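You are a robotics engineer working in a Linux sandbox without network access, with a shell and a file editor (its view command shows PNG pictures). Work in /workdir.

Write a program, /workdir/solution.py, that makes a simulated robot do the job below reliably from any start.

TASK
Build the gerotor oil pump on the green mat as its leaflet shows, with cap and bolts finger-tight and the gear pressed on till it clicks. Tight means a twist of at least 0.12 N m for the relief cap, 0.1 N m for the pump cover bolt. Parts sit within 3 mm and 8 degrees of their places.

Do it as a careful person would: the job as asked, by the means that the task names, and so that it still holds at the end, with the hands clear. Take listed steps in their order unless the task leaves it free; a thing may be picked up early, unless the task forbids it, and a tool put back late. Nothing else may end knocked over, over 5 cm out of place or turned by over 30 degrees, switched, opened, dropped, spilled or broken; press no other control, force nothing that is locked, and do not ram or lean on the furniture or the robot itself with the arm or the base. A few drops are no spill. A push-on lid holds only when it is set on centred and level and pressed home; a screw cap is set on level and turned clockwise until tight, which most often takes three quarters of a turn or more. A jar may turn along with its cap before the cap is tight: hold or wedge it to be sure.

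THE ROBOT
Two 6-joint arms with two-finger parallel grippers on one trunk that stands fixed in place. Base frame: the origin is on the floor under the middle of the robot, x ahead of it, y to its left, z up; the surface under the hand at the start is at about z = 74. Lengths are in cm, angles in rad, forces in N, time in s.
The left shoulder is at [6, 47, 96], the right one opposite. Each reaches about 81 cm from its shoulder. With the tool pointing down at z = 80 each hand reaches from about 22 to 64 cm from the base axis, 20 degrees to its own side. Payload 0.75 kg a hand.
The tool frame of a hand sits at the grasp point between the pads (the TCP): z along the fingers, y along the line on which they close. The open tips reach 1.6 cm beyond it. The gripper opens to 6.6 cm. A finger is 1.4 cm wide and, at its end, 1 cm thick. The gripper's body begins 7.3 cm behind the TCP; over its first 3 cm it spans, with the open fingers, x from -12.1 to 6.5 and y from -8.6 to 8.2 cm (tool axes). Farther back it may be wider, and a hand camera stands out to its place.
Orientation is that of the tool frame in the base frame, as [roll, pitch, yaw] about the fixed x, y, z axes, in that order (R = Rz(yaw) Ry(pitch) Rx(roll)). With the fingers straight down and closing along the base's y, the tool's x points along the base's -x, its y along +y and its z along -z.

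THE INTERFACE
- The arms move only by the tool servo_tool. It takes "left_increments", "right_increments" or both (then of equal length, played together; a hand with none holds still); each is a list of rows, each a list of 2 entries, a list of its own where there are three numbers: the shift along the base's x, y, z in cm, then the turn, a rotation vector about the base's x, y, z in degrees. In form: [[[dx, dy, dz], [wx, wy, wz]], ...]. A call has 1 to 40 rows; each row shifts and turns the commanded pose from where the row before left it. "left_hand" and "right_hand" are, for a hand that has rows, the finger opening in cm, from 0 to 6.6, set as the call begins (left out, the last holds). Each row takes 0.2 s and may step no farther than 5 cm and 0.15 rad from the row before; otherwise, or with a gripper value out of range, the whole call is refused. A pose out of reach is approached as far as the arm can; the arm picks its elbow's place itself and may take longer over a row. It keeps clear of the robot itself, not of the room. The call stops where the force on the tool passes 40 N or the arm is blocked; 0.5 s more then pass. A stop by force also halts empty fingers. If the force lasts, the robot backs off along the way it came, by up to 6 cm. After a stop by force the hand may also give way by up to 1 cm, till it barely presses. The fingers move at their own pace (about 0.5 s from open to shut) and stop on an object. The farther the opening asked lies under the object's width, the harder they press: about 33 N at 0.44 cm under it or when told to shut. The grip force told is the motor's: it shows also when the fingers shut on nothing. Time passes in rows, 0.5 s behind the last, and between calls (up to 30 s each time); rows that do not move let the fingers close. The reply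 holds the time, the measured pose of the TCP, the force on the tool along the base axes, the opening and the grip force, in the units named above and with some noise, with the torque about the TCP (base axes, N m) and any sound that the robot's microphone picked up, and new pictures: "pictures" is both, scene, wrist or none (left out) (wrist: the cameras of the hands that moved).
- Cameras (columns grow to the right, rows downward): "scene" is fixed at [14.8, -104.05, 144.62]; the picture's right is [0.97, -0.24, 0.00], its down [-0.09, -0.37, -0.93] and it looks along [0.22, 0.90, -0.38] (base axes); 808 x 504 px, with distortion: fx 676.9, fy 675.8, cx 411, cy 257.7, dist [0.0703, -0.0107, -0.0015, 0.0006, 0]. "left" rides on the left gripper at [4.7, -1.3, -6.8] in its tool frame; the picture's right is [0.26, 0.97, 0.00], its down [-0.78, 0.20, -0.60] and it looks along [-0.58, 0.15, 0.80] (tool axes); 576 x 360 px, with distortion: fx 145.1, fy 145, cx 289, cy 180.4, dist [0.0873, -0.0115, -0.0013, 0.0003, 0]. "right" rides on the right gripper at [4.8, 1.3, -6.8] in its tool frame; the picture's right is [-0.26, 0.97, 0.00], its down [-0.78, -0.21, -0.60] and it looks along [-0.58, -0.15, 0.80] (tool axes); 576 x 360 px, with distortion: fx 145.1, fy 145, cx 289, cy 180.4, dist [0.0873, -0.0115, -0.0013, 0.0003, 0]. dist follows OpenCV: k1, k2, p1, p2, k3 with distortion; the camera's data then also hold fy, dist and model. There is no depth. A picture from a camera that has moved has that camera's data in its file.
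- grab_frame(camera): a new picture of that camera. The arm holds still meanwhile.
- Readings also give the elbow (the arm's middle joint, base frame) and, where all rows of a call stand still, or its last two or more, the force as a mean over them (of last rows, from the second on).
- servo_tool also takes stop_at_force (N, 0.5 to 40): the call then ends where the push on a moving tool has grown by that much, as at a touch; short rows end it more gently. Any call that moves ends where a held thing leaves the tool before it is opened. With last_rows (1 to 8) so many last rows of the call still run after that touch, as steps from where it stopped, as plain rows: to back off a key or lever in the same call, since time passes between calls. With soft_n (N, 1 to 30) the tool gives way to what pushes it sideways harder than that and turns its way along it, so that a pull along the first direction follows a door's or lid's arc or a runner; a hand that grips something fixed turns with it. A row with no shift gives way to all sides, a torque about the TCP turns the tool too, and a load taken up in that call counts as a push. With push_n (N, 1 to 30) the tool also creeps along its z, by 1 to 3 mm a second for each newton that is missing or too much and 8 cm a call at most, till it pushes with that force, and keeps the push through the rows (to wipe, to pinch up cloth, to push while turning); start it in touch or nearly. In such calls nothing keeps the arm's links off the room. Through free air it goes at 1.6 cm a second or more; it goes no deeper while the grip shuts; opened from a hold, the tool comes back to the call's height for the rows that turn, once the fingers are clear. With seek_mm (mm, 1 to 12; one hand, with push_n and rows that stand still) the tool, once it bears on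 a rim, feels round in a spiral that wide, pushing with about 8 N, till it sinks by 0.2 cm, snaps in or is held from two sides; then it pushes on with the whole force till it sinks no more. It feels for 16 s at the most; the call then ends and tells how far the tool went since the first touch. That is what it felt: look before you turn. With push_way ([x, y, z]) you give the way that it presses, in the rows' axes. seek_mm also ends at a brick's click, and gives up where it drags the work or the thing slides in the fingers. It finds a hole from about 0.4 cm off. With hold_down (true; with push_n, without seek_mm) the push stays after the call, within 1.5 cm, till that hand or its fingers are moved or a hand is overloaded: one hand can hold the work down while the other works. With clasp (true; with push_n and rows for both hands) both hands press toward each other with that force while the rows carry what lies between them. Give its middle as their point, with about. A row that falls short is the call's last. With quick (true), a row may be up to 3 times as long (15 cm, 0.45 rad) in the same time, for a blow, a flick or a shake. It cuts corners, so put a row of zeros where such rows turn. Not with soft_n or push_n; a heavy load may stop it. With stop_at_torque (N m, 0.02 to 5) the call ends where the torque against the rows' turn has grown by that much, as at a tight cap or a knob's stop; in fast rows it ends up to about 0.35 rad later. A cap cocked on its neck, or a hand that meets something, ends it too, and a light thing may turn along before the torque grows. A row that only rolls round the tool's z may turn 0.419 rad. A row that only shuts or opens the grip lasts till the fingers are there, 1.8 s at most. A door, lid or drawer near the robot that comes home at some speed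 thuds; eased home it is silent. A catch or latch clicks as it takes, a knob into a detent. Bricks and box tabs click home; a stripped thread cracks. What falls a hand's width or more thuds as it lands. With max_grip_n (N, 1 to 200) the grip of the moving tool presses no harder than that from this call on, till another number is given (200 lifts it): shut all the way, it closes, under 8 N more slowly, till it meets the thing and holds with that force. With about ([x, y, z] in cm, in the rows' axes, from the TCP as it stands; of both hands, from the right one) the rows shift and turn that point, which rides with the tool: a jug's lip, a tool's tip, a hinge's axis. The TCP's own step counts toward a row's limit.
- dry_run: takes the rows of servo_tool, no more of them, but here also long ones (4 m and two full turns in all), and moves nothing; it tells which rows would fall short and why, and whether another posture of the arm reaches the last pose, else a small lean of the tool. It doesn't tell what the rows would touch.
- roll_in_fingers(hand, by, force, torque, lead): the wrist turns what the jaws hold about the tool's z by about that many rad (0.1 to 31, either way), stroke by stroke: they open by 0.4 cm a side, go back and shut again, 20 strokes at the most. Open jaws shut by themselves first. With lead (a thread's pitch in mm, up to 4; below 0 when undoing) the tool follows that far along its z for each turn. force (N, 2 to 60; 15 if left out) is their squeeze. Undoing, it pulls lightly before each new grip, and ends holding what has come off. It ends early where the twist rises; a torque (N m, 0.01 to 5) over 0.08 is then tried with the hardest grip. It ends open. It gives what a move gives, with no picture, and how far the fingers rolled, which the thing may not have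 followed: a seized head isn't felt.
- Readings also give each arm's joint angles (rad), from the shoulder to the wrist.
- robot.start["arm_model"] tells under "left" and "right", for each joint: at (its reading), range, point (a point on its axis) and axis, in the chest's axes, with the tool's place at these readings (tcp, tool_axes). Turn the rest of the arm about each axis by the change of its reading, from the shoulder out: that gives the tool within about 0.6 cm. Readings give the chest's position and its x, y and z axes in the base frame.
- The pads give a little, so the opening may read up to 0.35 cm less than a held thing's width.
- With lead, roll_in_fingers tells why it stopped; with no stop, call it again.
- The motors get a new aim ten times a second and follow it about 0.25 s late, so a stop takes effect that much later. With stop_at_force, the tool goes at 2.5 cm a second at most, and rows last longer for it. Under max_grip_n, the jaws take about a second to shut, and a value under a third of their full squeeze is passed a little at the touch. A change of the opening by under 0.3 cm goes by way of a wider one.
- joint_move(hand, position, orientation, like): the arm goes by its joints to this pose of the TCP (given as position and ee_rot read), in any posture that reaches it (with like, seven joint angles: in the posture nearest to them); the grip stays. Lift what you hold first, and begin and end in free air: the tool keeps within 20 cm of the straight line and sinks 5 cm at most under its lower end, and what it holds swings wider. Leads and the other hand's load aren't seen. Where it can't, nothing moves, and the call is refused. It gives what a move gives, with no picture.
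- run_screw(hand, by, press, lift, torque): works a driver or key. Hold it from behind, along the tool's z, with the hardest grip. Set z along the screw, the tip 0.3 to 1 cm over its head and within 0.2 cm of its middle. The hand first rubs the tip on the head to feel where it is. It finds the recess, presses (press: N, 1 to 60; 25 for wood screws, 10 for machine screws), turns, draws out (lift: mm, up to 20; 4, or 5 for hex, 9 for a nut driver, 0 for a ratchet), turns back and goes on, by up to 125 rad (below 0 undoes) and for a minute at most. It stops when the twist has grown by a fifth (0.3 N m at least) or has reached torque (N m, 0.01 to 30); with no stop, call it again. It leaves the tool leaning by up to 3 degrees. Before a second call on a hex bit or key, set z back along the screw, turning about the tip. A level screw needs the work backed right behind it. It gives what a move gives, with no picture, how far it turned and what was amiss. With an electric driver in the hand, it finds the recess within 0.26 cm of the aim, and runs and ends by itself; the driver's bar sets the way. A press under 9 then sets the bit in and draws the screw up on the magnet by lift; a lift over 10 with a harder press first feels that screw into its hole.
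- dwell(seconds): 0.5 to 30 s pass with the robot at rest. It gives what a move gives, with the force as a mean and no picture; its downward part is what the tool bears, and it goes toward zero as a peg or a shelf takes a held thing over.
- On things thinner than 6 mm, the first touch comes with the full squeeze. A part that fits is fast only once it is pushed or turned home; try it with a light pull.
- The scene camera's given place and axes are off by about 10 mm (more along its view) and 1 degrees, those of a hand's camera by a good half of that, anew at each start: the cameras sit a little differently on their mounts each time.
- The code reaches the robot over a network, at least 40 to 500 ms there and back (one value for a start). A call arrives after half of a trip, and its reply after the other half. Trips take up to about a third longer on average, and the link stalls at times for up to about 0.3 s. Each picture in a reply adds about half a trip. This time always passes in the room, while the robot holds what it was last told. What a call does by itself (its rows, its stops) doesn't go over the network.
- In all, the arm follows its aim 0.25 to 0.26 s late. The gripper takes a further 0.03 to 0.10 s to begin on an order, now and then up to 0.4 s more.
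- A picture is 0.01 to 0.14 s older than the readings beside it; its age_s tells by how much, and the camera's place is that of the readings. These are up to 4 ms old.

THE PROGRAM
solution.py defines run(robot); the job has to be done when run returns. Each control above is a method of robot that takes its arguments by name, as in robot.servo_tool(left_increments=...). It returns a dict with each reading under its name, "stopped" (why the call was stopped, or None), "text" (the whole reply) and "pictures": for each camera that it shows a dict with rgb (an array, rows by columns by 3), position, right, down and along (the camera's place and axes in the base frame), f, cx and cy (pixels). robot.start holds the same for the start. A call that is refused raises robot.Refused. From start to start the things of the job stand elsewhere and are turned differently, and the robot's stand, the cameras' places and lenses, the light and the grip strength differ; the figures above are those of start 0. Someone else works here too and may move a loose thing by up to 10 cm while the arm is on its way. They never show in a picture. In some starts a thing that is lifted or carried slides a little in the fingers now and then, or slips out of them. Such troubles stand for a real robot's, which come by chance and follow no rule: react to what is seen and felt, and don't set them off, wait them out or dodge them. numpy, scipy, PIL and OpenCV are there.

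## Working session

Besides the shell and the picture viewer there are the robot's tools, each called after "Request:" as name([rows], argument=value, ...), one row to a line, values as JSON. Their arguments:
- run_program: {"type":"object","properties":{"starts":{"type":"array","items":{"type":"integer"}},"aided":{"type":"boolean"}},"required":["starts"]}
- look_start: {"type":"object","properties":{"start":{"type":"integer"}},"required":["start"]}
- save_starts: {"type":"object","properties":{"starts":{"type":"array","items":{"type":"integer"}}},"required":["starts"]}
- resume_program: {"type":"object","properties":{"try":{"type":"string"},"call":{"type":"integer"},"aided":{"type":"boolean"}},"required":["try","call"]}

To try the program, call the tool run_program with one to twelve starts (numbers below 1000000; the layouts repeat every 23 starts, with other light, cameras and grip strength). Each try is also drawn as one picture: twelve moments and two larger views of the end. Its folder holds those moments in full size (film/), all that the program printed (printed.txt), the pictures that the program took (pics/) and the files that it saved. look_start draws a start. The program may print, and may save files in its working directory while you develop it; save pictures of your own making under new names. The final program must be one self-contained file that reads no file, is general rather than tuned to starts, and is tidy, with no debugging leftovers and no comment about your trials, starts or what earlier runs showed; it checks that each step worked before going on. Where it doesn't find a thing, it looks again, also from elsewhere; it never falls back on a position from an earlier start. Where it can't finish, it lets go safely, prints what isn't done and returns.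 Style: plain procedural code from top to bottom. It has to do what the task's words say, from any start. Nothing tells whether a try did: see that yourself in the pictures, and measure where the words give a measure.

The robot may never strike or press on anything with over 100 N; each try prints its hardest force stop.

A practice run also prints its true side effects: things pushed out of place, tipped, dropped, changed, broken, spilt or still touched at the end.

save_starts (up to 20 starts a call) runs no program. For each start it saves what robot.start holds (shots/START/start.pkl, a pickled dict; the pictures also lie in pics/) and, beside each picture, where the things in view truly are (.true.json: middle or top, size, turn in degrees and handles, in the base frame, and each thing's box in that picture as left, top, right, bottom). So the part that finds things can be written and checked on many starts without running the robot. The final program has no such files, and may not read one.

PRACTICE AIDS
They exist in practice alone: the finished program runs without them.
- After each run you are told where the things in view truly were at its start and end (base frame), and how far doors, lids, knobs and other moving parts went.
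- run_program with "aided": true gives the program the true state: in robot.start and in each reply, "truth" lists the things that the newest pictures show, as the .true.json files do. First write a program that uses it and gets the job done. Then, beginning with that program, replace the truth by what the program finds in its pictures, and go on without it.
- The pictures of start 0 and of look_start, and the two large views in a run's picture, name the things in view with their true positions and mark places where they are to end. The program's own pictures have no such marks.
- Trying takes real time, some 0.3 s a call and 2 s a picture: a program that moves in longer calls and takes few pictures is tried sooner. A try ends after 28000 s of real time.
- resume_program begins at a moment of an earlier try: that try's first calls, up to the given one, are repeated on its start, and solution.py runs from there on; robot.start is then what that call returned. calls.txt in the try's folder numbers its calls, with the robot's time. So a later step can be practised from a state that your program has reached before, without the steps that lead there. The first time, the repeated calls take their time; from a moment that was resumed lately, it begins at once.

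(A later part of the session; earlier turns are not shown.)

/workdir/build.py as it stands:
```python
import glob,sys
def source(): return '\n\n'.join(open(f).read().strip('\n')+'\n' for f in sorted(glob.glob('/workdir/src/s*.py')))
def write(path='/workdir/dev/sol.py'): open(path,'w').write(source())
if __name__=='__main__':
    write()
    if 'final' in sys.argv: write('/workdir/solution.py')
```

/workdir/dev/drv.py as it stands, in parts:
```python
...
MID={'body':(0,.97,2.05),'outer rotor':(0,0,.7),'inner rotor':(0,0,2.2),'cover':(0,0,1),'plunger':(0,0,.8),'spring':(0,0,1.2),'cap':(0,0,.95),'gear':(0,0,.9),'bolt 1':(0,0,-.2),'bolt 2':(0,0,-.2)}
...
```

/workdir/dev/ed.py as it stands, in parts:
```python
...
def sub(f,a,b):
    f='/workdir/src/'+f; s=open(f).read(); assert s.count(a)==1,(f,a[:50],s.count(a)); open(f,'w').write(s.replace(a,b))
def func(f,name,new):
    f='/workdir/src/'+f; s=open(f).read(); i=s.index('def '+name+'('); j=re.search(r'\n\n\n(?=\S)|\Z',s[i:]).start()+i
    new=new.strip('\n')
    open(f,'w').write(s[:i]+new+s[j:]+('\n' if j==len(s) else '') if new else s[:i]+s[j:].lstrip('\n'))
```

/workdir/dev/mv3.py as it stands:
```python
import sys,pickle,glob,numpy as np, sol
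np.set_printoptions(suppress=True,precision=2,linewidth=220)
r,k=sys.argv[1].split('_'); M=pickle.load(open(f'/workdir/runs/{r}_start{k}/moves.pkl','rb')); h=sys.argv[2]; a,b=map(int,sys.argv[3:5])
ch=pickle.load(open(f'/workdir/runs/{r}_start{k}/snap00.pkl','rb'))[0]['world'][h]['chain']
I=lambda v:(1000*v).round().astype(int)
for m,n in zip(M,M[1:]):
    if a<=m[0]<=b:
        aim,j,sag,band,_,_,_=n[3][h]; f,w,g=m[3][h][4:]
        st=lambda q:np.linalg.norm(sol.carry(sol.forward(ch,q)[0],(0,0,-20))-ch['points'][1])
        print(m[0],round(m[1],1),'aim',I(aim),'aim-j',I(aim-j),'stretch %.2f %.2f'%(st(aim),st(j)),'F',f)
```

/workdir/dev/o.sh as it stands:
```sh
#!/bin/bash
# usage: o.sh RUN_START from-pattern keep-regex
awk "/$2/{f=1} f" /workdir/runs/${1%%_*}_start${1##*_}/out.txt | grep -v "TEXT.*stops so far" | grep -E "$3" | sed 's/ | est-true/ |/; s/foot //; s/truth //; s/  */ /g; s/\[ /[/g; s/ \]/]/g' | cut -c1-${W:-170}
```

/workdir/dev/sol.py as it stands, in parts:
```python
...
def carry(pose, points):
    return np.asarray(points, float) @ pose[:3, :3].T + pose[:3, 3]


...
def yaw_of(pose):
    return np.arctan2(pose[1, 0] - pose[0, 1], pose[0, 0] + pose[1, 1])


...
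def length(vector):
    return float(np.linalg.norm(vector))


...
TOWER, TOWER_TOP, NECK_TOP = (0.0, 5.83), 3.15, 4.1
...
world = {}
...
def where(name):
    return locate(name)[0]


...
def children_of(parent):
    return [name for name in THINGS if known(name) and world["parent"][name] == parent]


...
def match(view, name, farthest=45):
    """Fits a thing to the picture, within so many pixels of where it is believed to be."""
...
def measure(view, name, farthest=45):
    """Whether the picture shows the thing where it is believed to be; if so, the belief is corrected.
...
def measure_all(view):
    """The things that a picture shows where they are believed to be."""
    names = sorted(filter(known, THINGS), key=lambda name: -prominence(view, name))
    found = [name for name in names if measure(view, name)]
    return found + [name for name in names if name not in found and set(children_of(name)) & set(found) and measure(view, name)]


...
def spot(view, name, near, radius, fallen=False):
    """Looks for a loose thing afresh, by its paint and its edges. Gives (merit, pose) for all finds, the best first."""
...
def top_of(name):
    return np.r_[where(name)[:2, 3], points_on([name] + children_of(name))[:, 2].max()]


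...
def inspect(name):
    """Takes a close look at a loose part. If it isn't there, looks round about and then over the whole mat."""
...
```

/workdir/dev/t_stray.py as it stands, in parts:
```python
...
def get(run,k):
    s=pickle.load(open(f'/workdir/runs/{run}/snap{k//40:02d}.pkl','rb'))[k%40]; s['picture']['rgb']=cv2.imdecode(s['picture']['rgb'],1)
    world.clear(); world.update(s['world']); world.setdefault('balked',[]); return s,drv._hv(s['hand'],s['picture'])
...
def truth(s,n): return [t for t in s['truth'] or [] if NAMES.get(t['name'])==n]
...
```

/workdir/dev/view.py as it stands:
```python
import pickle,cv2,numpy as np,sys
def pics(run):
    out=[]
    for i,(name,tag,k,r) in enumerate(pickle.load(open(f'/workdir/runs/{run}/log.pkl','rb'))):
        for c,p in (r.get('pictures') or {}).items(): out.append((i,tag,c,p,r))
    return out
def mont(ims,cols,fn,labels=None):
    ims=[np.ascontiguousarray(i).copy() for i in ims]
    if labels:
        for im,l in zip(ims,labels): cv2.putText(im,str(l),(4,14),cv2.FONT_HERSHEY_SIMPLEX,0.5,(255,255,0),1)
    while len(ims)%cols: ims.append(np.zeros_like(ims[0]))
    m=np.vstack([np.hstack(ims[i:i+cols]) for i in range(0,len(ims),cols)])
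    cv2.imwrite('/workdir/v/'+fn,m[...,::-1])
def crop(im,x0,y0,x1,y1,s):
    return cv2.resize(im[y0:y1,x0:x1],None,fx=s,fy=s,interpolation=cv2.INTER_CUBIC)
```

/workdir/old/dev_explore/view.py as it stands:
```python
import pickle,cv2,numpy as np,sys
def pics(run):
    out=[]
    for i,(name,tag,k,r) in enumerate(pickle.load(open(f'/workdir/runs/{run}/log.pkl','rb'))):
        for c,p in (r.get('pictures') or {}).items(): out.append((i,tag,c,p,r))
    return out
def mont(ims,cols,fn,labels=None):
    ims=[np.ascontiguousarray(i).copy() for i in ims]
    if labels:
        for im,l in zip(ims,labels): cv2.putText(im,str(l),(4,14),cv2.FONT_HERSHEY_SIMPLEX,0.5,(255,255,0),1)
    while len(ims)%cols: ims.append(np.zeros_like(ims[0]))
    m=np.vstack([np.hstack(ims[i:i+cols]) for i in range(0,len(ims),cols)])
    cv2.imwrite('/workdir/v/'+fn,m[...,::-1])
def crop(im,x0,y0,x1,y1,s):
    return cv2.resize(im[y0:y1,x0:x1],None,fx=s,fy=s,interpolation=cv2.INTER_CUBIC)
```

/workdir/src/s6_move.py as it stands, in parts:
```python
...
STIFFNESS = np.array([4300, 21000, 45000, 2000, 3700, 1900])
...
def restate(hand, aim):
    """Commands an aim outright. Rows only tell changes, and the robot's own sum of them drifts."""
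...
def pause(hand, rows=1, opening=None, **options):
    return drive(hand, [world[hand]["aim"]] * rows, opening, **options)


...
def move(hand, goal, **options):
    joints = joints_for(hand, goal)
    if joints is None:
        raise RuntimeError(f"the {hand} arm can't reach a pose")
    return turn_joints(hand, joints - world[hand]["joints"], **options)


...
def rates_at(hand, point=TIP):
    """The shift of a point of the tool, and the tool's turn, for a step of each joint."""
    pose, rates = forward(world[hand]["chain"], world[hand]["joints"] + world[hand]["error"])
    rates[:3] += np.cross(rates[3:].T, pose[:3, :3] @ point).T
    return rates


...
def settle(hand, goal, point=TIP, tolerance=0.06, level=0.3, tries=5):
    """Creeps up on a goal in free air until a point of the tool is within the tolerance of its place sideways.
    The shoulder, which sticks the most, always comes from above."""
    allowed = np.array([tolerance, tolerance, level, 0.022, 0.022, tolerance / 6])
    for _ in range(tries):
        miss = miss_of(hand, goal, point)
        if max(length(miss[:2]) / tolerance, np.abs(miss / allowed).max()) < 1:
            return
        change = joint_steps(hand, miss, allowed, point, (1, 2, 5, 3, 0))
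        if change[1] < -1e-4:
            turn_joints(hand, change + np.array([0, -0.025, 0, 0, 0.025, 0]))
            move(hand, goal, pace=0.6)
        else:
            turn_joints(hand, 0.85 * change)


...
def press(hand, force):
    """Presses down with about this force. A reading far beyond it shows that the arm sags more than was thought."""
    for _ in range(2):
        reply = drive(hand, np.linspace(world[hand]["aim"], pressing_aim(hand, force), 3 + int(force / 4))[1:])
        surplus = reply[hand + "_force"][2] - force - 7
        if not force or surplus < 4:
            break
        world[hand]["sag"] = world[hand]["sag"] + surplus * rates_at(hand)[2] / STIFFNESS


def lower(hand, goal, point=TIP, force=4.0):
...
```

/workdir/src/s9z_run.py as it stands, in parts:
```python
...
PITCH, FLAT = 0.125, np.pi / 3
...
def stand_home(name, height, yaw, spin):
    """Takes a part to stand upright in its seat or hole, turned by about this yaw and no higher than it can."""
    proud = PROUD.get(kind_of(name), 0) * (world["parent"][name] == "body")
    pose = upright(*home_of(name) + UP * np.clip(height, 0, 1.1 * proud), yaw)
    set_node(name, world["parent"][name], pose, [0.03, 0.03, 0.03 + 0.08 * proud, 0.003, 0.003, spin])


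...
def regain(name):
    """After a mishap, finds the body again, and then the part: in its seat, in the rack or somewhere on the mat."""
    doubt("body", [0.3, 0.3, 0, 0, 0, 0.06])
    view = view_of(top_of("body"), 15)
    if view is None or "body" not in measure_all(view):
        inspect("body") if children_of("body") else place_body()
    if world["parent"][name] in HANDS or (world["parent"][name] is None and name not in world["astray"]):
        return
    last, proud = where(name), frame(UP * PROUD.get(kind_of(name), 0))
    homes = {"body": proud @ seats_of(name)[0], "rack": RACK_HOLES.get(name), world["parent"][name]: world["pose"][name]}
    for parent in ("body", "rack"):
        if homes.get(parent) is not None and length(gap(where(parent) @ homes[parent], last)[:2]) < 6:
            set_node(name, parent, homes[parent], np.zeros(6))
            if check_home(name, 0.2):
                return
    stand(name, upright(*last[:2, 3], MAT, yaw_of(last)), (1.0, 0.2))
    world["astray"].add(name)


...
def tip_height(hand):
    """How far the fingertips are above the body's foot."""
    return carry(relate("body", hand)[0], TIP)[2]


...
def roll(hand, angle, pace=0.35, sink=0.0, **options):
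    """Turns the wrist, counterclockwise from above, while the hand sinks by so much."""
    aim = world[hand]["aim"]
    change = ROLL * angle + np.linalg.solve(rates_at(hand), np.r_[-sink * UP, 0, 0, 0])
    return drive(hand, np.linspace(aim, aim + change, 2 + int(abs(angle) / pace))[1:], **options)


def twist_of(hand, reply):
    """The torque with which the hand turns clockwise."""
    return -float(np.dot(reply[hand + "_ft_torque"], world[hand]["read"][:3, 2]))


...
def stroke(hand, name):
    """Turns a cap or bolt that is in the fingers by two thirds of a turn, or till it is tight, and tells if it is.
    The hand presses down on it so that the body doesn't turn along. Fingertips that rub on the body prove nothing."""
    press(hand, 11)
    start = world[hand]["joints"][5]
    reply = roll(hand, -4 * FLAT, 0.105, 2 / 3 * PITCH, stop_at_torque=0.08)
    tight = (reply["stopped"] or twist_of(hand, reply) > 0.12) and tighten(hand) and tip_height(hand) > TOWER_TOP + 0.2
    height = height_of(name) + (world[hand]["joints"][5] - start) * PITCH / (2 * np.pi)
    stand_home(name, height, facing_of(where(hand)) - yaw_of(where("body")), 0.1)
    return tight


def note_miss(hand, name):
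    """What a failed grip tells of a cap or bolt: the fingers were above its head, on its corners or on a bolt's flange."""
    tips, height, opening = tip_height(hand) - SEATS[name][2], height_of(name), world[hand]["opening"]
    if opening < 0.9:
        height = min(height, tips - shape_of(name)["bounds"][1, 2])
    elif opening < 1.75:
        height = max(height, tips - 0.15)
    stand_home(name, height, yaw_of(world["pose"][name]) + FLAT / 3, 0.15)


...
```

```bash
cd /workdir; W=170 dev/o.sh 026_652 "screw_in bolt 1" "^#|Trouble|hold|stroke|tight|TEXT|STOP|^ *body|bolt 1 \[|pic|seated|regained" | awk 'NR>30' | cut -c1-150 | head -60; grep -n "Trouble" runs/026_start652/out.txt | cut -c1-120
```

```text
 stroke tip [42.53 12.82 78.26] Fz 12.1 p 8.6 tw -0.125 lag 4 w 1.19
 pic 158 call 834 left body:0.57/319/2 body:0.54/308/5 body:0.57/319/2 body:0.57/316/0 cover:0.67/153/1 inner rotor:0.39/45/0 gear:0.83/155/0 bolt 1:0
 hold True z 3.57 tip [41.84 12.35 78.35] Fz -0.3 p 0.0 tw 0.044 lag 7 w 1.17
 bolt 1 [41.8, 12.2, 77.6] yaw -84.0 tilt 0 [76.3, 78.9] | [0.2 0.61 -0.19] yaw -119.7 lean 0.1 
 stroke tip [42.45 12.85 78.09] Fz 13.1 p 9.6 tw -0.035 lag 10 w 1.17
 pic 159 call 846 left body:0.56/329/2 body:0.54/329/4 body:0.56/329/2 body:0.57/331/0 cover:0.66/160/0 inner rotor:0.49/53/0 gear:0.80/159/1 bolt 1:0
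 hold True z 3.49 tip [41.75 12.43 78.23] Fz 0.0 p -0.0 tw 0.020 lag 5 w 1.18
 bolt 1 [41.6, 12.3, 77.5] yaw 38.0 tilt 0 [76.2, 78.8] | [0.41 0.42 -0.18] yaw 121.8 lean 0.1 
 stroke tip [42.25 12.94 78.05] Fz 12.5 p 10.2 tw -0.127 lag 12 w 1.17
 pic 160 call 855 left body:0.54/343/3 body:0.53/335/4 body:0.54/343/3 body:0.55/339/0 cover:0.65/169/0 inner rotor:0.39/51/0 gear:0.82/160/0 bolt 1:0
 hold True z 3.42 tip [41.65 12.46 78.23] Fz -0.2 p -0.0 tw 0.071 lag 6 w 1.18
 bolt 1 [41.5, 12.3, 77.4] yaw 161.0 tilt 0 [76.1, 78.7] | [0.38 0.51 -0.15] yaw 1.2 lean 0.1 
 stroke tip [42.08 13.02 77.93] Fz 15.2 p 9.3 tw -0.061 lag 3 w 1.18
 pic 161 call 864 left body:0.56/351/3 body:0.56/346/3 body:0.56/351/3 body:0.57/348/0 cover:0.67/175/0 inner rotor:0.39/54/0 gear:0.82/167/0 bolt 1:0
 hold True z 3.40 tip [41.39 12.71 78.] Fz -0.8 p 0.0 tw 0.089 lag 7 w 1.17
 bolt 1 [41.2, 12.5, 77.3] yaw -78.0 tilt 0 [76.0, 78.7] | [0.48 0.38 -0.07] yaw -119.0 lean 0.1 
 STOP 871 stopped in row 15 (left hand): the torque grew by the amount asked; the commanded pose is now the measured one
 stroke tip [41.1 13.08 77.81] Fz 7.1 p 0.3 tw -0.059 lag 7 w 1.18
# tighten left @872
 tight False
 pic 162 call 893 left body:0.57/401/4 body:0.57/390/4 body:0.57/401/4 body:0.57/389/0 cover:0.75/141/0 inner rotor:0.58/44/1 bolt 1:0.42/59/1 cap:0.5
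 hold True z 3.46 tip [41.28 12.95 77.93] Fz -0.7 p -0.0 tw 0.094 lag 12 w 1.29
 bolt 1 [41.0, 12.5, 77.3] yaw -169.0 tilt 0 [76.0, 78.6] | [0.46 0.54 -0.01] yaw 105.5 lean 0.1 
 STOP 900 stopped in row 15 (left hand): the held thing left the tool; the commanded pose is now the measured one
 stroke tip [41.77 13.66 77.74] Fz 5.9 p -0.0 tw -0.035 lag 7 w 0.0
# tighten left @901
 tight False
 pic 163 call 914 left body:0.09/326/2 body:0.09/338/4 body:0.09/326/2
 pic 164 call 915 left body:0.18/283/19 body:0.13/280/11 body:0.12/335/8 body:0.11/332/1 body:0.09/350/1 body:0.09/440/11 body:0.08/335/4 body:0.08/32
 pic 165 call 919 left body:0.10/339/6 cover:0.18/146/12 inner rotor:0.25/35/6 gear:0.84/110/0 bolt 1:0.08/36/9 rack:0.72/179/2 cap:0.13/84/1
Trouble: the body is not where it was @919
# back_off @919
# regain bolt 1 @923
 pic 166 call 927 left body:0.44/316/13 cover:0.58/217/15 gear:0.72/193/1 inner rotor:0.56/25/0 bolt 1:0.13/24/0 cap:0.09/70/1 rack:0.71/179/1 bolt 2:
# check_home bolt 1 0.20 @927
 pic 167 call 928 left body:0.44/339/1 bolt 1:0.20/23/1 bolt 1:0.19/29/1 bolt 1:0.18/27/1 bolt 1:0.20/23/1
 pic 168 call 932 left body:0.44/428/1
 pic 169 call 937 left body:0.36/451/1
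 pic 170 call 942 left body:0.45/235/1
 seated False [-4.9 0. 3.48] lean 0 yaw -47
 bolt 1 [39.6, 15.5, 77.3] yaw 172.0 tilt 0 [76.0, 78.6] | [1.27 -0.89 0.02] yaw 156.6 lean 0.1 
 regained bolt 1 None [40.78 14.7 74.]
 bolt 1 [39.6, 15.5, 77.3] yaw 172.0 tilt 0 [76.0, 78.6] | [1.18 -0.8 -3.5] yaw 155.1 lean 0.0 
# inspect bolt 1 @942
 pic 171 call 946 left body:0.47/231/1 cover:0.52/169/1 gear:0.84/158/1 rack:0.73/241/0 inner rotor:0.59/68/0 bolt 2:0.81/37/0
 pic 172 call 951 left body:0.39/418/1 cover:0.53/199/1 gear:0.85/144/1 rack:0.85/132/3 cap:0.20/111/1 inner rotor:0.53/25/0 bolt 2:0.68/43/0
 pic 173 call 955 left body:0.30/556/2 cover:0.42/276/1 gear:0.83/81/1 rack:0.93/130/1 cap:0.18/117/0 inner rotor:0.81/18/1 bolt 2:0.81/32/0
 pic 174 call 959 left body:0.39/389/1 cover:0.49/246/1 rack:0.80/124/1 cap:0.26/56/0 inner rotor:0.53/31/0
 pic 175 call 963 left body:0.45/320/1 cover:0.54/213/0 gear:0.81/62/0 rack:0.88/169/1 cap:0.19/51/0 inner rotor:0.42/20/0 bolt 2:0.80/31/0
 pic 176 call 967 left body:0.43/240/2 cover:0.55/131/0 gear:0.84/206/1 rack:0.87/204/2 cap:0.35/40/0 inner rotor:0.62/17/0 bolt 2:0.73/49/0
 pic 177 call 971 left body:0.22/435/1 cover:0.34/186/1 gear:0.79/109/0 cap:0.13/129/4
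 pic 178 call 975 left body:0.35/385/0 cover:0.48/205/0 gear:0.69/40/0 rack:0.74/116/0 cap:0.18/81/0 inner rotor:0.52/29/1 bolt 2:0.74/18/0
 pic 179 call 979 left body:0.39/442/1 cover:0.51/270/1 gear:0.74/45/0 rack:0.80/249/0 cap:0.09/79/0 inner rotor:0.49/24/0 bolt 2:0.76/18/0
 pic 180 call 983 left body:0.26/527/1 cover:0.35/248/1 gear:0.83/137/1 rack:0.82/165/0 cap:0.15/125/0 inner rotor:0.71/21/0 bolt 2:0.69/55/0
 pic 181 call 987 left body:0.41/229/1 cover:0.45/162/1 gear:0.86/119/1 rack:0.80/248/0 inner rotor:0.29/63/2 bolt 2:0.83/31/0
 pic 182 call 994 right body:0.28/433/1 cover:0.34/243/1 gear:0.59/183/1 cap:0.31/53/2 inner rotor:0.41/40/2
 pic 183 call 998 right body:0.36/99/0 cover:0.43/61/0 gear:0.42/53/0 rack:0.64/73/1 inner rotor:0.42/16/0
 pic 184 call 1002 right body:0.29/226/6 cover:0.39/95/4 gear:0.51/83/3 rack:0.61/327/2 cap:0.16/33/0 inner rotor:0.34/18/0 bolt 2:0.62/34/0
 pic 185 call 1009 left body:0.36/396/5 cover:0.48/173/4 rack:0.73/137/3 cap:0.37/100/0 inner rotor:0.66/10/0
Trouble: the bolt 1 was not found @1009
89:Trouble: the body slipped out of the fingers @161
557:Trouble: the body is not where it was @919
604:Trouble: the bolt 1 was not found @1009
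675:Trouble: the bolt 1 was not found @1145
738:Trouble: the bolt 1 was not found @1269
797:Trouble: the bolt 1 was not found @1383
868:Trouble: the bolt 1 was not found @1515
919:Trouble: the bolt 1 was not found @1614
974:Trouble: the bolt 1 was not found @1715
1025:Trouble: the bolt 1 was not found @1807
```

```bash
cd /workdir; python3 - <<'EOF'
import glob,re,collections
H=collections.defaultdict(list)
for f in sorted(glob.glob('runs/02[3-6]*/out.txt')):
    name=None
    for l in open(f):
        m=re.match(r'# (screw_in|true_up|press_on) (\w+)',l)
        if m: name=m[2]
        m=re.match(r'\s+hold (\w+) .* w (\S+)',l)
        if m: H[name].append(float(m[2]))
for n,v in H.items(): print(n,sorted(collections.Counter(v).items()))
EOF
```

```text
cap [(2.09, 3), (2.1, 10), (2.11, 11), (2.12, 32), (2.13, 41), (2.14, 43), (2.15, 20), (2.16, 18), (2.17, 5), (2.18, 2), (2.27, 1)]
bolt [(0.0, 9), (0.01, 2), (0.02, 5), (0.03, 1), (1.13, 1), (1.14, 2), (1.15, 6), (1.16, 29), (1.17, 55), (1.18, 86), (1.19, 106), (1.2, 75), (1.21, 41), (1.22, 17), (1.23, 9), (1.24, 1), (1.26, 1), (1.29, 1), (1.31, 2), (1.32, 8), (1.33, 1), (1.34, 3), (1.35, 2), (1.36, 3), (1.37, 1), (1.38, 1), (1.5, 2), (1.51, 1), (1.52, 4), (1.53, 4), (1.54, 3), (1.55, 7), (1.56, 9), (1.57, 3), (1.59, 1)]
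gear [(1.98, 2), (1.99, 1), (2.01, 1), (2.03, 2), (2.05, 3), (2.06, 2), (2.07, 2), (2.08, 1), (2.1, 1), (2.14, 2), (2.15, 2), (2.16, 1)]
cover [(2.76, 1), (2.78, 1)]
```

```bash
cd /workdir; python3 - <<'EOF'
import glob,re,collections
for f in sorted(glob.glob('runs/02[4-6]*/out.txt')):
    name=None; seq=[]
    def out():
        if name and 'bolt' in name and any(isinstance(s,tuple) and not 1.1<s[0]<1.26 for s in seq):
            print(f[5:17],name,' '.join(s if isinstance(s,str) else '%.2f(%.2f)'%s for s in seq))
    L=open(f).read().split('\n')
    for i,l in enumerate(L):
        m=re.match(r'# (screw_in|true_up|press_on) (\w+( \d)?)',l)
        if m: out(); name=m[2]; seq=[]
        m=re.match(r'\s+hold (\w+) z (\S+) tip \[(.*?)\].* w (\S+)',l)
        if m:
            t=re.search(r'\[(\S+), (\S+)\] \|',L[i+1])
            seq.append((float(m[4]),float(m[3].split()[2])-float(t[2]) if t else 9))
        if l.startswith('   tight'): seq.append(l.split()[1][0])
    out()
EOF
grep -n "bolt" src/s3_parts.py
```

```text
024_start288 bolt 1 1.20(-0.77) 1.18(-0.73) 0.00(0.38) 1.19(-0.82) 1.18(-0.32) 1.18(-0.26) 1.18(-0.56) 1.17(-0.70) 1.18(-0.31) 1.20(-0.82) 1.19(-0.60) T
024_start288 bolt 2 1.20(-0.61) 1.17(-0.41) 1.19(-0.55) 1.52(-1.01) 1.32(-0.60) 1.21(-0.42) 1.18(-0.42) 1.20(-0.52) 1.19(-0.35) 1.19(-0.73) 1.19(-0.65) T
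024_start300 bolt 2 1.56(-0.98) 1.21(-0.70) F 1.18(-0.64) 1.20(-0.68) 1.56(-1.04) 1.55(-0.96) 1.36(-0.73) 1.19(-0.60) 1.20(-0.35) 1.16(-0.67) 1.19(-0.46) 1.18(-0.77) 1.20(-0.45) T
024_start324 bolt 1 1.56(-1.00) 1.19(-0.75) 1.20(-0.47) 1.59(-1.09) 1.16(-0.70) 1.21(-0.43) 1.18(-0.68) 1.20(-0.80) 1.16(-0.61) 1.17(-0.58) F 1.21(-0.79) 1.18(-0.76) T
024_start349 bolt 2 1.53(-0.87) 1.20(-0.65) 1.19(-0.81) 1.17(-0.55) 1.18(-0.63) 1.19(-0.76) F 1.18(-0.32) 1.53(-0.85) 1.21(-0.64) F 1.18(-0.43) 1.18(-0.33) T
024_start400 bolt 1 1.21(-0.75) 1.17(-0.34) 1.21(-0.69) F 1.54(-1.16) 1.20(-0.57) F 1.19(-0.44) 1.18(-0.52) 1.20(-0.05) 1.18(-0.83) 1.20(-0.49) T
024_start425 bolt 2 1.20(-0.74) 1.21(-0.77) 1.18(-0.25) 1.20(-0.43) 1.17(-0.41) 1.21(-0.76) F 1.14(-0.23) F 1.19(-0.35) 0.00(0.28) 1.19(-0.60) T
024_start451 bolt 1 1.55(-1.04) 1.32(-0.65) 1.21(-0.26) 1.19(-0.39) 1.18(-0.66) 1.18(-0.65) 1.17(-0.26) 1.18(-0.63) 1.15(-0.49) 1.16(-0.79) 1.18(-0.67) T
024_start451 bolt 2 1.18(-0.77) 1.20(-0.74) 1.17(-0.20) 1.19(-0.75) 1.18(-0.25) 0.00(0.11) 1.17(-0.84) 1.19(-0.24) 1.19(-0.64) 1.19(-0.30) 1.19(-0.28) T
025_start557 bolt 1 1.32(-0.80) 1.21(-0.58) 1.55(-0.95) 1.38(-0.51) 1.22(-0.55) 1.19(-0.50) 1.21(-0.32) 1.19(-0.81) 1.22(-0.73) 1.18(-0.38) 1.18(-0.88) T
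025_start576 bolt 1 1.18(-0.54) 1.20(-0.63) 1.17(-0.52) 1.20(-0.49) 1.17(-0.46) 1.18(-0.73) 1.51(-1.01) 1.16(-0.43) 1.18(-0.27) 1.19(-0.43) 1.22(-0.51) T
025_start600 bolt 2 1.20(-0.53) 1.21(-0.59) 1.18(-0.37) 1.16(-0.37) 1.52(-0.94) 1.20(-0.43) F 1.15(-0.53) 1.19(-0.52) F 1.16(-0.55) 1.19(-0.61) 1.19(-0.21) T
025_start625 bolt 2 1.18(-0.46) F 1.20(-0.38) 1.18(-0.81) 1.54(-1.14) 1.20(-0.70) 1.18(-0.41) F 1.18(-0.47) F 1.17(-0.22) 1.16(-0.57) 1.17(-0.38) T
026_start552 bolt 1 1.19(-0.75) 1.17(-0.64) 1.20(-0.58) 1.56(-1.31) 1.33(-0.67) 1.17(-0.45) 1.19(-0.60) 1.16(-0.85) 1.17(-0.49) 1.20(-0.38) 0.02(0.14) 1.35(-0.49) T
026_start652 bolt 1 1.19(-0.65) 1.18(-0.66) 1.17(-0.60) 1.19(-0.34) 1.18(-0.35) 1.54(-1.03) 1.31(-0.33) 1.17(-0.55) 1.18(-0.57) 1.18(-0.47) 1.17(-0.70) F 1.29(-0.67) F
026_start676 bolt 1 1.18(-0.55) 1.18(-0.84) 1.15(-0.87) F 1.16(-0.48) 1.16(-0.81) 1.57(-1.06) 1.20(-0.55) 1.20(-0.61) 1.21(-0.48) 1.18(-0.54) 1.16(-0.37) T
026_start676 bolt 2 1.18(-0.63) F 1.20(-0.85) 1.19(-0.39) F 1.52(-0.94) 1.20(-0.67) 1.18(-0.75) 1.19(-0.37) F 1.16(-0.68) 1.19(-0.77) F 1.55(-0.98) 1.18(-0.74) T
026_start701 bolt 1 1.19(-0.36) 1.19(-0.79) F 1.16(-0.39) 1.17(-0.58) F 1.57(-0.99) 1.19(-0.57) 1.19(-0.48) F 1.53(-1.19) 1.20(-0.47) 1.21(-0.63) 1.20(-0.69) T
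026_start727 bolt 1 1.20(-0.69) 1.56(-0.97) 1.23(-0.29) 1.57(-0.92) 1.32(-0.39) 1.19(-0.61) 1.20(-0.18) 0.03(0.43) 1.32(-0.49) 1.24(-0.75) 1.22(-0.50) 1.23(-0.66) 1.19(-0.22) T
026_start727 bolt 2 1.22(-0.57) 1.19(-0.34) 1.20(-0.54) 1.23(-0.54) 1.20(-0.71) 0.02(0.21) 1.18(-0.78) 1.20(-0.74) 1.21(-0.46) 1.19(-0.63) 1.21(-0.44) T
026_start751 bolt 1 1.22(-0.61) 1.20(-0.84) 1.18(-0.81) 1.20(-0.68) 1.18(-0.63) 1.18(-0.75) 1.56(-1.06) 1.32(-0.56) 1.16(-0.69) 1.19(-0.78) 1.19(-0.62) T
026_start849 bolt 1 1.17(-0.49) 1.19(-0.60) 1.18(-0.38) 1.50(-1.11) 1.32(-0.51) 1.19(-0.43) 1.17(-0.62) 1.55(-1.01) 1.34(-0.55) 1.18(-0.49) 1.52(-0.91) 1.34(-0.41) 1.17(-0.81) T
40:    "bolt": [(ring(0.4), -1.5, 0, "solid"), (ring(0.85, count=30), 0, 0.18, "solid"), (hexagon(1.3), 0.18, 1.1, "solid")],
45:THINGS = ["body", "cover", "outer rotor", "gear", "rack", "cap", "inner rotor", "bolt 1", "bolt 2", "plunger", "spring"]
47:RACK_HOLES = {"inner rotor": upright(0, 0, RACK_TOP, 0.44), "bolt 1": upright(8.1, 0, RACK_TOP, np.pi / 6),
48:              "bolt 2": upright(13.6, 0, RACK_TOP, np.pi / 6), "spring": upright(19.6, 0, 0.9)}
50:         "spring": (*TOWER, 2.2), "cap": (*TOWER, 3.15), "cover": (0, 0, BODY_TOP), "bolt 1": (-EAR, 0, 3.48),
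51:         "bolt 2": (EAR, 0, 3.48), "gear": (0, 0, POCKET_FLOOR + 3.55)}
```

```bash
cd /workdir/dev; cat ed.py; python3 - <<'EOF'
from ed import *
func('s9z_run.py','tighten','''def strain_of(hand):
    """The same torque, judged by how far the wrist trails its aim."""
    return 10 * (world[hand]["joints"] - world[hand]["aim"])[5]


def tighten(hand):
    """Turns on in small steps. Tells whether the twist that the screw takes comes to well over finger-tight.
    Pressing shifts the torque's reading, so only its rise counts. The turning ends before the head rolls in the fingers."""
    restate(hand, world[hand]["joints"])
    press(hand, 14)
    rest = twist_of(hand, pause(hand, 3)) - strain_of(hand)
    twists, opening = [0.0] * 10, world[hand]["opening"]
    for step in range(16):
        twists.append((twist_of(hand, roll(hand, -0.03, 0.02)) - rest + strain_of(hand)) / 2)
        if max(np.mean(twists[-3:]) - 0.27, np.mean(twists[-6:]) - 0.22, np.mean(twists[-10:]) - 0.18) > 0:
            return True
        if world[hand]["opening"] > opening + 0.1 or (step > 6 and np.mean(twists[-5:]) < 0.12):
            break
    return np.convolve(twists, np.full(4, 0.25)).max() > 0.18
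''')
sub('s9z_run.py','''    press(hand, 11)
    start = world[hand]["joints"][5]
    reply = roll(hand, -4 * FLAT, 0.105, 2 / 3 * PITCH, stop_at_torque=0.08)
    tight = (reply["stopped"] or twist_of(hand, reply) > 0.12) and tighten(hand) and tip_height(hand) > TOWER_TOP + 0.2
''','''    rest = twist_of(hand, press(hand, 11))
    start = world[hand]["joints"][5]
    reply = roll(hand, -4 * FLAT, 0.105, 2 / 3 * PITCH, stop_at_torque=0.08)
    resisted = (reply["stopped"] or twist_of(hand, reply) > rest + 0.13) and world[hand]["opening"] > 0.9
    tight = resisted and tighten(hand) and tip_height(hand) > TOWER_TOP + 0.2
''')
sub('s9z_run.py','''    stand_home(name, height, yaw_of(world["pose"][name]) + FLAT / 3, 0.15)''','''    stand_home(name, height, yaw_of(world["pose"][name]) + FLAT / 3 * (opening > 1.75), 0.15)''')
sub('s9z_run.py','''the fingers were above its head, on its corners or on a bolt's flange."""''','''the fingers were above its head, on a bolt's flange or on the cap's corners."""''')
sub('s6_move.py','''        world[hand]["sag"] = world[hand]["sag"] + surplus * rates_at(hand)[2] / STIFFNESS
''','''        world[hand]["sag"] = world[hand]["sag"] + surplus * rates_at(hand)[2] / STIFFNESS
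    return reply
''')
sub('s6_move.py','''        if change[1] < -1e-4:
            turn_joints''','''        if length(miss[3:]) > 0.3:
            move(hand, goal)
        elif change[1] < -1e-4:
            turn_joints''')
sub('s9z_run.py','''    if view is None or "body" not in measure_all(view):
        inspect("body") if''','''    if view is None or match(view, "body")["score"] < 0.6 or "body" not in measure_all(view):
        inspect("body") if''')
EOF
python3 ../build.py; cat t_stray.py
```

```text
import re
def sub(f,a,b):
    f='/workdir/src/'+f; s=open(f).read(); assert s.count(a)==1,(f,a[:50],s.count(a)); open(f,'w').write(s.replace(a,b))
def func(f,name,new):
    f='/workdir/src/'+f; s=open(f).read(); i=s.index('def '+name+'('); j=re.search(r'\n\n\n(?=\S)|\Z',s[i:]).start()+i
    new=new.strip('\n')
    open(f,'w').write(s[:i]+new+s[j:]+('\n' if j==len(s) else '') if new else s[:i]+s[j:].lstrip('\n'))
from drv import *
def get(run,k):
    s=pickle.load(open(f'/workdir/runs/{run}/snap{k//40:02d}.pkl','rb'))[k%40]; s['picture']['rgb']=cv2.imdecode(s['picture']['rgb'],1)
    world.clear(); world.update(s['world']); world.setdefault('balked',[]); return s,drv._hv(s['hand'],s['picture'])
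import drv
def truth(s,n): return [t for t in s['truth'] or [] if NAMES.get(t['name'])==n]
if __name__=='__main__':
    run,n=sys.argv[1:3]
    for k in map(int,sys.argv[3].split(',')):
        s,v=get(run,k); t=truth(s,n); t0=time.time()
        if world['parent'][n] is not None: stand(n,upright(*where(n)[:2,3],MAT),(1,.2))
        for o in THINGS:
            if o!=n: measure(v,o)
        b=truth(s,'body'); off=carry(where('body'),MID['body'])-b[0]['centre'] if b else 0
        f=spot(v,n,where('body')[:3,3],14,True)
        print(k,'eye',(where(s['hand'])@world[s['hand']]['mount'])[:3,3].round(),'true',t and (np.array(t[0]['centre'])+off,t[0]['tilt']),[('%.2f'%m,carry(p,MID[n]),round(np.degrees(lean_of(p)))) for i,(m,p) in enumerate(f) if not any(rests_alike(n,p,q,.8) for _,q in f[:i])],'%.1fs'%(time.time()-t0))
```

```bash
cd /workdir/dev; export OMP_NUM_THREADS=1 OPENBLAS_NUM_THREADS=1; cat > t_pump.py <<'EOF'
from t_stray import *
import re,glob
def test(run,k):
    s,v=get(run,k); t=truth(s,'body'); t0=time.time()
    eye=(where(s['hand'])@world[s['hand']]['mount'])[:3,3]
    for o in THINGS:
        if o not in ['body']+children_of('body'): measure(v,o)
    f=spot(v,'body',where('body')[:3,3],14,True)
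    print(run,k,len(children_of('body')),'d %.0f'%length(eye-top_of('body')),'true',t and (np.array(t[0]['centre'][:2]),t[0].get('turn',t[0].get('yaw'))),[('%.2f'%m,carry(p,MID['body'])[:2],round(np.degrees(yaw_of(p)))) for i,(m,p) in enumerate(f[:2])],'%.1fs'%(time.time()-t0))
run=sys.argv[1]
for k in map(int,sys.argv[2].split(',')): test(run,k)
EOF
python3 t_pump.py 026_start652 166,168,169,170,171,172,173,174,175,176,183,184
```

```text
026_start652 166 7 d 15 true (array([43.6, 18.5]), 25.0) [('0.78', array([43.84, 18.9 ]), 27)] 0.6s
026_start652 168 7 d 11 true (array([43.6, 18.5]), 25.0) [('0.72', array([44.08, 19.05]), 27)] 0.5s
026_start652 169 7 d 13 true (array([43.6, 18.5]), 25.0) [('0.62', array([44.28, 19.45]), 27)] 0.5s
026_start652 170 7 d 8 true (array([43.6, 18.5]), 25.0) [] 0.5s
026_start652 171 6 d 7 true (array([43.6, 18.5]), 25.0) [] 0.5s
026_start652 172 6 d 13 true (array([43.6, 18.5]), 25.0) [] 0.5s
026_start652 173 6 d 15 true (array([43.6, 18.5]), 25.0) [] 0.5s
026_start652 174 6 d 15 true (array([43.6, 18.5]), 25.0) [('0.65', array([44.06, 19.45]), 27)] 0.5s
026_start652 175 6 d 20 true (array([43.6, 18.5]), 25.0) [('0.77', array([44.06, 19.05]), 27)] 0.6s
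026_start652 176 6 d 24 true (array([43.6, 18.5]), 25.0) [('0.68', array([44.46, 19.46]), 27), ('0.62', array([44.54, 19.48]), 18)] 0.6s
026_start652 183 6 d 35 true (array([43.6, 18.5]), 25.0) [] 0.5s
026_start652 184 6 d 29 true (array([43.6, 18.5]), 25.0) [] 0.3s
```

```bash
cd /workdir; W=200 dev/o.sh 026_884 "main" "^#|Trouble|  at |lost|lowered|TEXT|STOP|^ *(body|cap|plunger|gear|cover|outer rotor) \[|spot" | head -64
```

```text
# inspect body @32
 spot body 0.77[67.1 -17.7 74.]t0
# inspect gear @39
 spot gear 0.73[47.2 -22.1 74.]t0
# pick right gear [-0.1 0. 2.8]t14 @43
 lowered 0.06 miss [-0.06 -0.04] p 0.1
# put right gear [50.8 -1.3 74.]t0 @61
 lowered 0.30 miss [-0.13 -0.13] p 4.4
# inspect body @77
 spot body 0.79[66.6 -17.7 74.]t0
# inspect cap @81
 spot cap 0.82[48.1 -15.2 74.]t0
# pick right cap [0.2 0. 2.6]t0 @85
 lowered 0.06 miss [0.01 0.03] p 0.0
# put right cap [54.9 -18.5 74.]t0 @101
 lowered 0.24 miss [-0.1 -0.09] p 4.1
# inspect body @118
 spot body 0.79[66.8 -17.6 74.]t0
# inspect cap @122
 spot cap 0.80[54.9 -18.4 74.]t0
# pick right cap [0.2 0. 2.6]t0 @126
 lowered -0.12 miss [0.14 -0.03] p 0.1
# put right cap [54.9 -20.4 74.]t0 @143
 lowered 0.28 miss [-0.08 -0.02] p 4.3
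# inspect body @159
 spot body 0.78[66.8 -17.5 74.]t0
# pick right body [-2.9 1.8 3.3]t33 @163
 lowered -0.11 miss [-0.04 -0.04] p 0.4
Trouble: the body slipped out of the fingers @186
 lost at [60.75 -16.96 77.97] body [61.34 -20.17] t 241.3
 at drive < turn_joints < move < withdraw < pick < shift < place_body
# back_off @186
 STOP 187 stopped in row 2 (right hand): the held thing left the tool; the commanded pose is now the measured one
# inspect body @191
 spot body
 spot body 0.81[60.9 -20.2 74.]t0
 spot body 0.79[61.1 -20.5 74.]t0
# choose_arm @203
# inspect body @203
 spot body
 spot body 0.81[60.9 -20.1 74.]t0
# inspect cap @211
 spot cap 0.91[55.1 -20.4 74.]t0
# pick right cap [-0.3 0.1 2.7]t21 @215
 lowered 1.10 miss [-0.11 0.05] p 4.6
Trouble: the fingers met something on their way to the cap @225
 at descend < pick < shift < clear_away < place_body
# back_off @225
# inspect cap @229
 spot cap 0.90[55.1 -20.4 74.]t0
 spot cap 0.82[55. -20.2 74.]t0 0.65[55.5 -19.6 75.1]t90
# choose_arm @237
# inspect body @237
 spot body
 spot body 0.82[60.9 -20.1 74.]t0
# inspect cap @244
 spot cap 0.91[55.1 -20.4 74.]t0
# pick right cap [-0.3 0.1 2.7]t21 @248
 lowered 1.08 miss [-0.22 -0.11] p 6.9
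Trouble: the fingers met something on their way to the cap @258
 at descend < pick < shift < clear_away < place_body
# back_off @258
# inspect cap @262
 spot cap 0.89[54.9 -20.4 74.]t0
```

```bash
cd /workdir; ls runs/026_start884 | head -20; cat dev/show.py
```

```text
calls.txt
film
film.png
moves.pkl
out.txt
pics
printed.txt
snap00.pkl
snap01.pkl
snap02.pkl
solution.py
import sys,pickle,glob
from sol import *
from view import mont
def load(run):
    import drv; return drv.load_snaps(run)
def restore(s,key='after'):
    import copy
    world.clear(); world.update(copy.deepcopy(s.get(key,s['world']))); return hand_view(s['hand'],s['picture'])
def draw(s,c=(288,130),h=(110,90),sc=2.6,key='after',dots=True):
    v=restore(s,key); cam=v['back']@inverse(where(v['hand']))
    M=np.array([[sc,0,-(c[0]-h[0])*sc],[0,sc,-(c[1]-h[1])*sc]],float)
    im=cv2.warpAffine(s['picture']['rgb'],M,(int(2*h[0]*sc),int(2*h[1]*sc)),flags=cv2.INTER_CUBIC)
    for n,col in zip(THINGS,[(255,0,0),(0,255,255),(255,0,255),(255,128,0),(0,0,255),(255,0,255),(0,90,255),(0,0,255),(0,0,255),(0,255,255),(0,255,255)]):
        if known(n) and dots:
            for p in outline_in(v,cam@where(n),edges_of(v,n))['pixels']:
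                q=M@np.r_[p,1]; cv2.circle(im,(int(q[0]*16),int(q[1]*16)),10,col,-1,cv2.LINE_AA,4)
    return im
if __name__=='__main__':
    S=load(sys.argv[1]); ids=[int(a) for a in sys.argv[2].split(',')]; mode=sys.argv[3] if len(sys.argv)>3 else ''
    k={}
    if 'f' in mode: k=dict(c=(288,180),h=(288,180),sc=1)
    if 'w' in mode: k=dict(c=(288,110),h=(200,110),sc=1.5)
    if 'z' in mode: k=dict(c=(288,140),h=(55,50),sc=4.4)
    mont([draw(S[i],dots='n' not in mode,key='world' if 'b' in mode else 'after',**k) for i in ids],min(len(ids),3 if 'z' in mode else 2),'a.png',ids)
```

```bash
cd /workdir; grep -E "^ pic|^  pic" runs/026_start884/out.txt | awk '$4>200 && $4<262' | cut -c1-150; grep -E "Trouble|# pick|# put|# choose|lowered" runs/026_start884/out.txt | tail -32 | cut -c1-110; sed -n '/def pick/,/def let_go/p' src/s9_job.py >/dev/null; grep -n "def gripper_boxes" -A16 src/s3_parts.py src/s2_shape.py | cut -d- -f3-
```

```text
  pic 40 call 203 right cap:0.74/108/1 plunger:0.69/49/0
  pic 41 call 207 right cover:0.78/69/0 outer rotor:0.53/56/1 gear:0.74/9/2 cap:0.72/20/3
  pic 42 call 211 right cover:0.72/18/0 outer rotor:0.58/170/0 gear:0.74/20/0 rack:0.61/220/0 cap:0.75/100/1 bolt 2:0.56/39/0 spring:0.62/35/0
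  pic 43 call 215 right body:0.74/348/0 outer rotor:0.57/174/0 gear:0.69/80/1 plunger:0.55/38/1
  pic 44 call 220 right body:0.74/203/1 outer rotor:0.57/237/1 cap:0.67/99/0 gear:0.66/75/0 plunger:0.54/48/1 cover:0.70/16/1
  pic 45 call 222 right body:0.80/184/0 outer rotor:0.58/226/0 cap:0.67/98/0 plunger:0.51/45/1
  pic 46 call 233 right body:0.75/345/0 outer rotor:0.58/181/0 gear:0.70/90/1 plunger:0.50/38/0
  pic 47 call 237 right body:0.73/371/0 cover:0.66/44/0 outer rotor:0.62/67/0 gear:0.64/18/0 rack:0.55/67/1 plunger:0.65/45/1
  pic 48 call 240 right cover:0.80/61/0 outer rotor:0.55/61/0 gear:0.72/11/0 cap:0.87/22/14
  pic 49 call 244 right cover:0.70/14/0 outer rotor:0.55/174/0 gear:0.74/26/0 rack:0.60/221/0 cap:0.73/101/3 bolt 2:0.58/40/0 spring:0.59/35/0
  pic 50 call 248 right body:0.74/341/0 outer rotor:0.58/179/0 gear:0.69/86/0 plunger:0.57/40/0
  pic 51 call 252 right body:0.74/205/0 outer rotor:0.57/240/0 cap:0.68/92/0 gear:0.64/105/0 plunger:0.61/47/1 cover:0.69/22/0
  pic 52 call 254 right body:0.77/194/0 outer rotor:0.57/237/0 cap:0.64/99/0 plunger:0.53/50/1 gear:0.71/8/0
# choose_arm @203
# pick right cap [-0.3  0.1  2.7]t21 @215
   lowered 1.10 miss [-0.11  0.05] p 4.6
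Trouble: the fingers met something on their way to the cap @225
# choose_arm @237
# pick right cap [-0.3  0.1  2.7]t21 @248
   lowered 1.08 miss [-0.22 -0.11] p 6.9
Trouble: the fingers met something on their way to the cap @258
# choose_arm @270
# pick right cap [-0.1  0.   2.7]t14 @282
   lowered 1.03 miss [-0.1  -0.05] p 5.1
Trouble: the fingers met something on their way to the cap @294
# choose_arm @306
# pick right cap [-0.1  0.   2.7]t14 @318
   lowered 1.07 miss [-0.22 -0.09] p 4.0
Trouble: the fingers met something on their way to the cap @326
# choose_arm @338
# pick right cap [-0.3  0.   2.7]t21 @346
   lowered 1.17 miss [-0.18 -0.05] p 5.0
Trouble: the fingers met something on their way to the cap @358
# choose_arm @370
# pick right cap [-0.3  0.   2.7]t21 @381
   lowered 1.03 miss [-0.02 -0.1 ] p 5.6
Trouble: the fingers met something on their way to the cap @392
# choose_arm @404
# pick right cap [-0.3  0.   2.7]t21 @412
   lowered 0.97 miss [-0.23 -0.11] p 4.9
Trouble: the fingers met something on their way to the cap @421
# choose_arm @433
# pick right cap [-0.2  0.   2.7]t14 @440
   lowered 1.05 miss [-0.26 -0.07] p 5.2
Trouble: the fingers met something on their way to the cap @451
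src/s3_parts.py:86:def gripper_boxes(opening):
    """Boxes (x, y and z, each from and to) round the gripper in the tool's frame."""
    fingers = [(-x, x, opening / 2, opening / 2 + y, z0, z1)
               for x, y, z0, z1 in ((0.8, 0.9, 0.3, 1.67), (1.35, 1.5, -1.4, 0.3), (2.0, 2.6, -3.5, -1.4), (2.5, 3.6, -7.3, -3.5))]
    return np.array(fingers + [(x0, x1, -y1, -y0, z0, z1) for x0, x1, y0, y1, z0, z1 in fingers]
                    + [(-2.8, 2.8, -8.7, 8.7, -11, -7.2), (2.8, 7.0, -2.8, 2.8, -9.5, -6.5),
                       (-12.3, -2.8, -3, 3, -16, -9.5), (-3.2, 3.2, -3.5, 3.5, -22, -11)]).reshape(-1, 3, 2)
```

```bash
cd /workdir/dev; export OMP_NUM_THREADS=1 OPENBLAS_NUM_THREADS=1; python3 show.py 026_start884 43,44,45,47 w; python3 mv3.py 026_884 right 219 228 | cut -c1-160
```

```text
219 289.3 aim [-536  693 1476  193  666 -291] aim-j [ -2 -11  10   7  -7  -3] stretch 48.59 48.76 F [3.0, 2.0, 3.6]
220 290.1 aim [-536  693 1476  193  666 -291] aim-j [ -2 -11   8   6  -5  -2] stretch 48.59 48.73 F [2.3, 1.1, 4.3]
221 291.2 aim [-530  722 1478  199  637 -300] aim-j [  2 -11   5   7  -8  -8] stretch 48.54 48.63 F [-4.4, -2.3, 3.2]
222 292.0 aim [-530  722 1478  199  637 -300] aim-j [  2 -12   6   8 -10  -9] stretch 48.54 48.65 F [-5.3, -2.5, 2.7]
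223 293.1 aim [-530  722 1478  199  629 -300] aim-j [  1 -13   5   3  -9  -4] stretch 48.54 48.64 F [4.3, 2.2, 3.4]
224 294.1 aim [-530  733 1478  199  617 -300] aim-j [ 2 -5  1 -7 -6  6] stretch 48.54 48.56 F [1.1, 0.6, 5.3]
225 295.0 aim [-536  743 1478  199  607 -300] aim-j [ -4   5   2  -5 -16   1] stretch 48.54 48.57 F [-5.6, -4.8, 11.0]
226 296.0 aim [-532  708 1478  209  618 -306] aim-j [ -1 -30   1   5  -4  -5] stretch 48.54 48.56 F [9.2, 5.8, 0.8]
227 297.2 aim [-532  708 1478  209  618 -306] aim-j [ -1 -29  -1   6  -5  -6] stretch 48.54 48.53 F [8.0, 5.1, -1.4]
228 298.1 aim [-532  651 1472  196  664 -290] aim-j [ -1 -46  -8   1  -3  -2] stretch 48.66 48.51 F [5.0, 2.4, -5.6]
```

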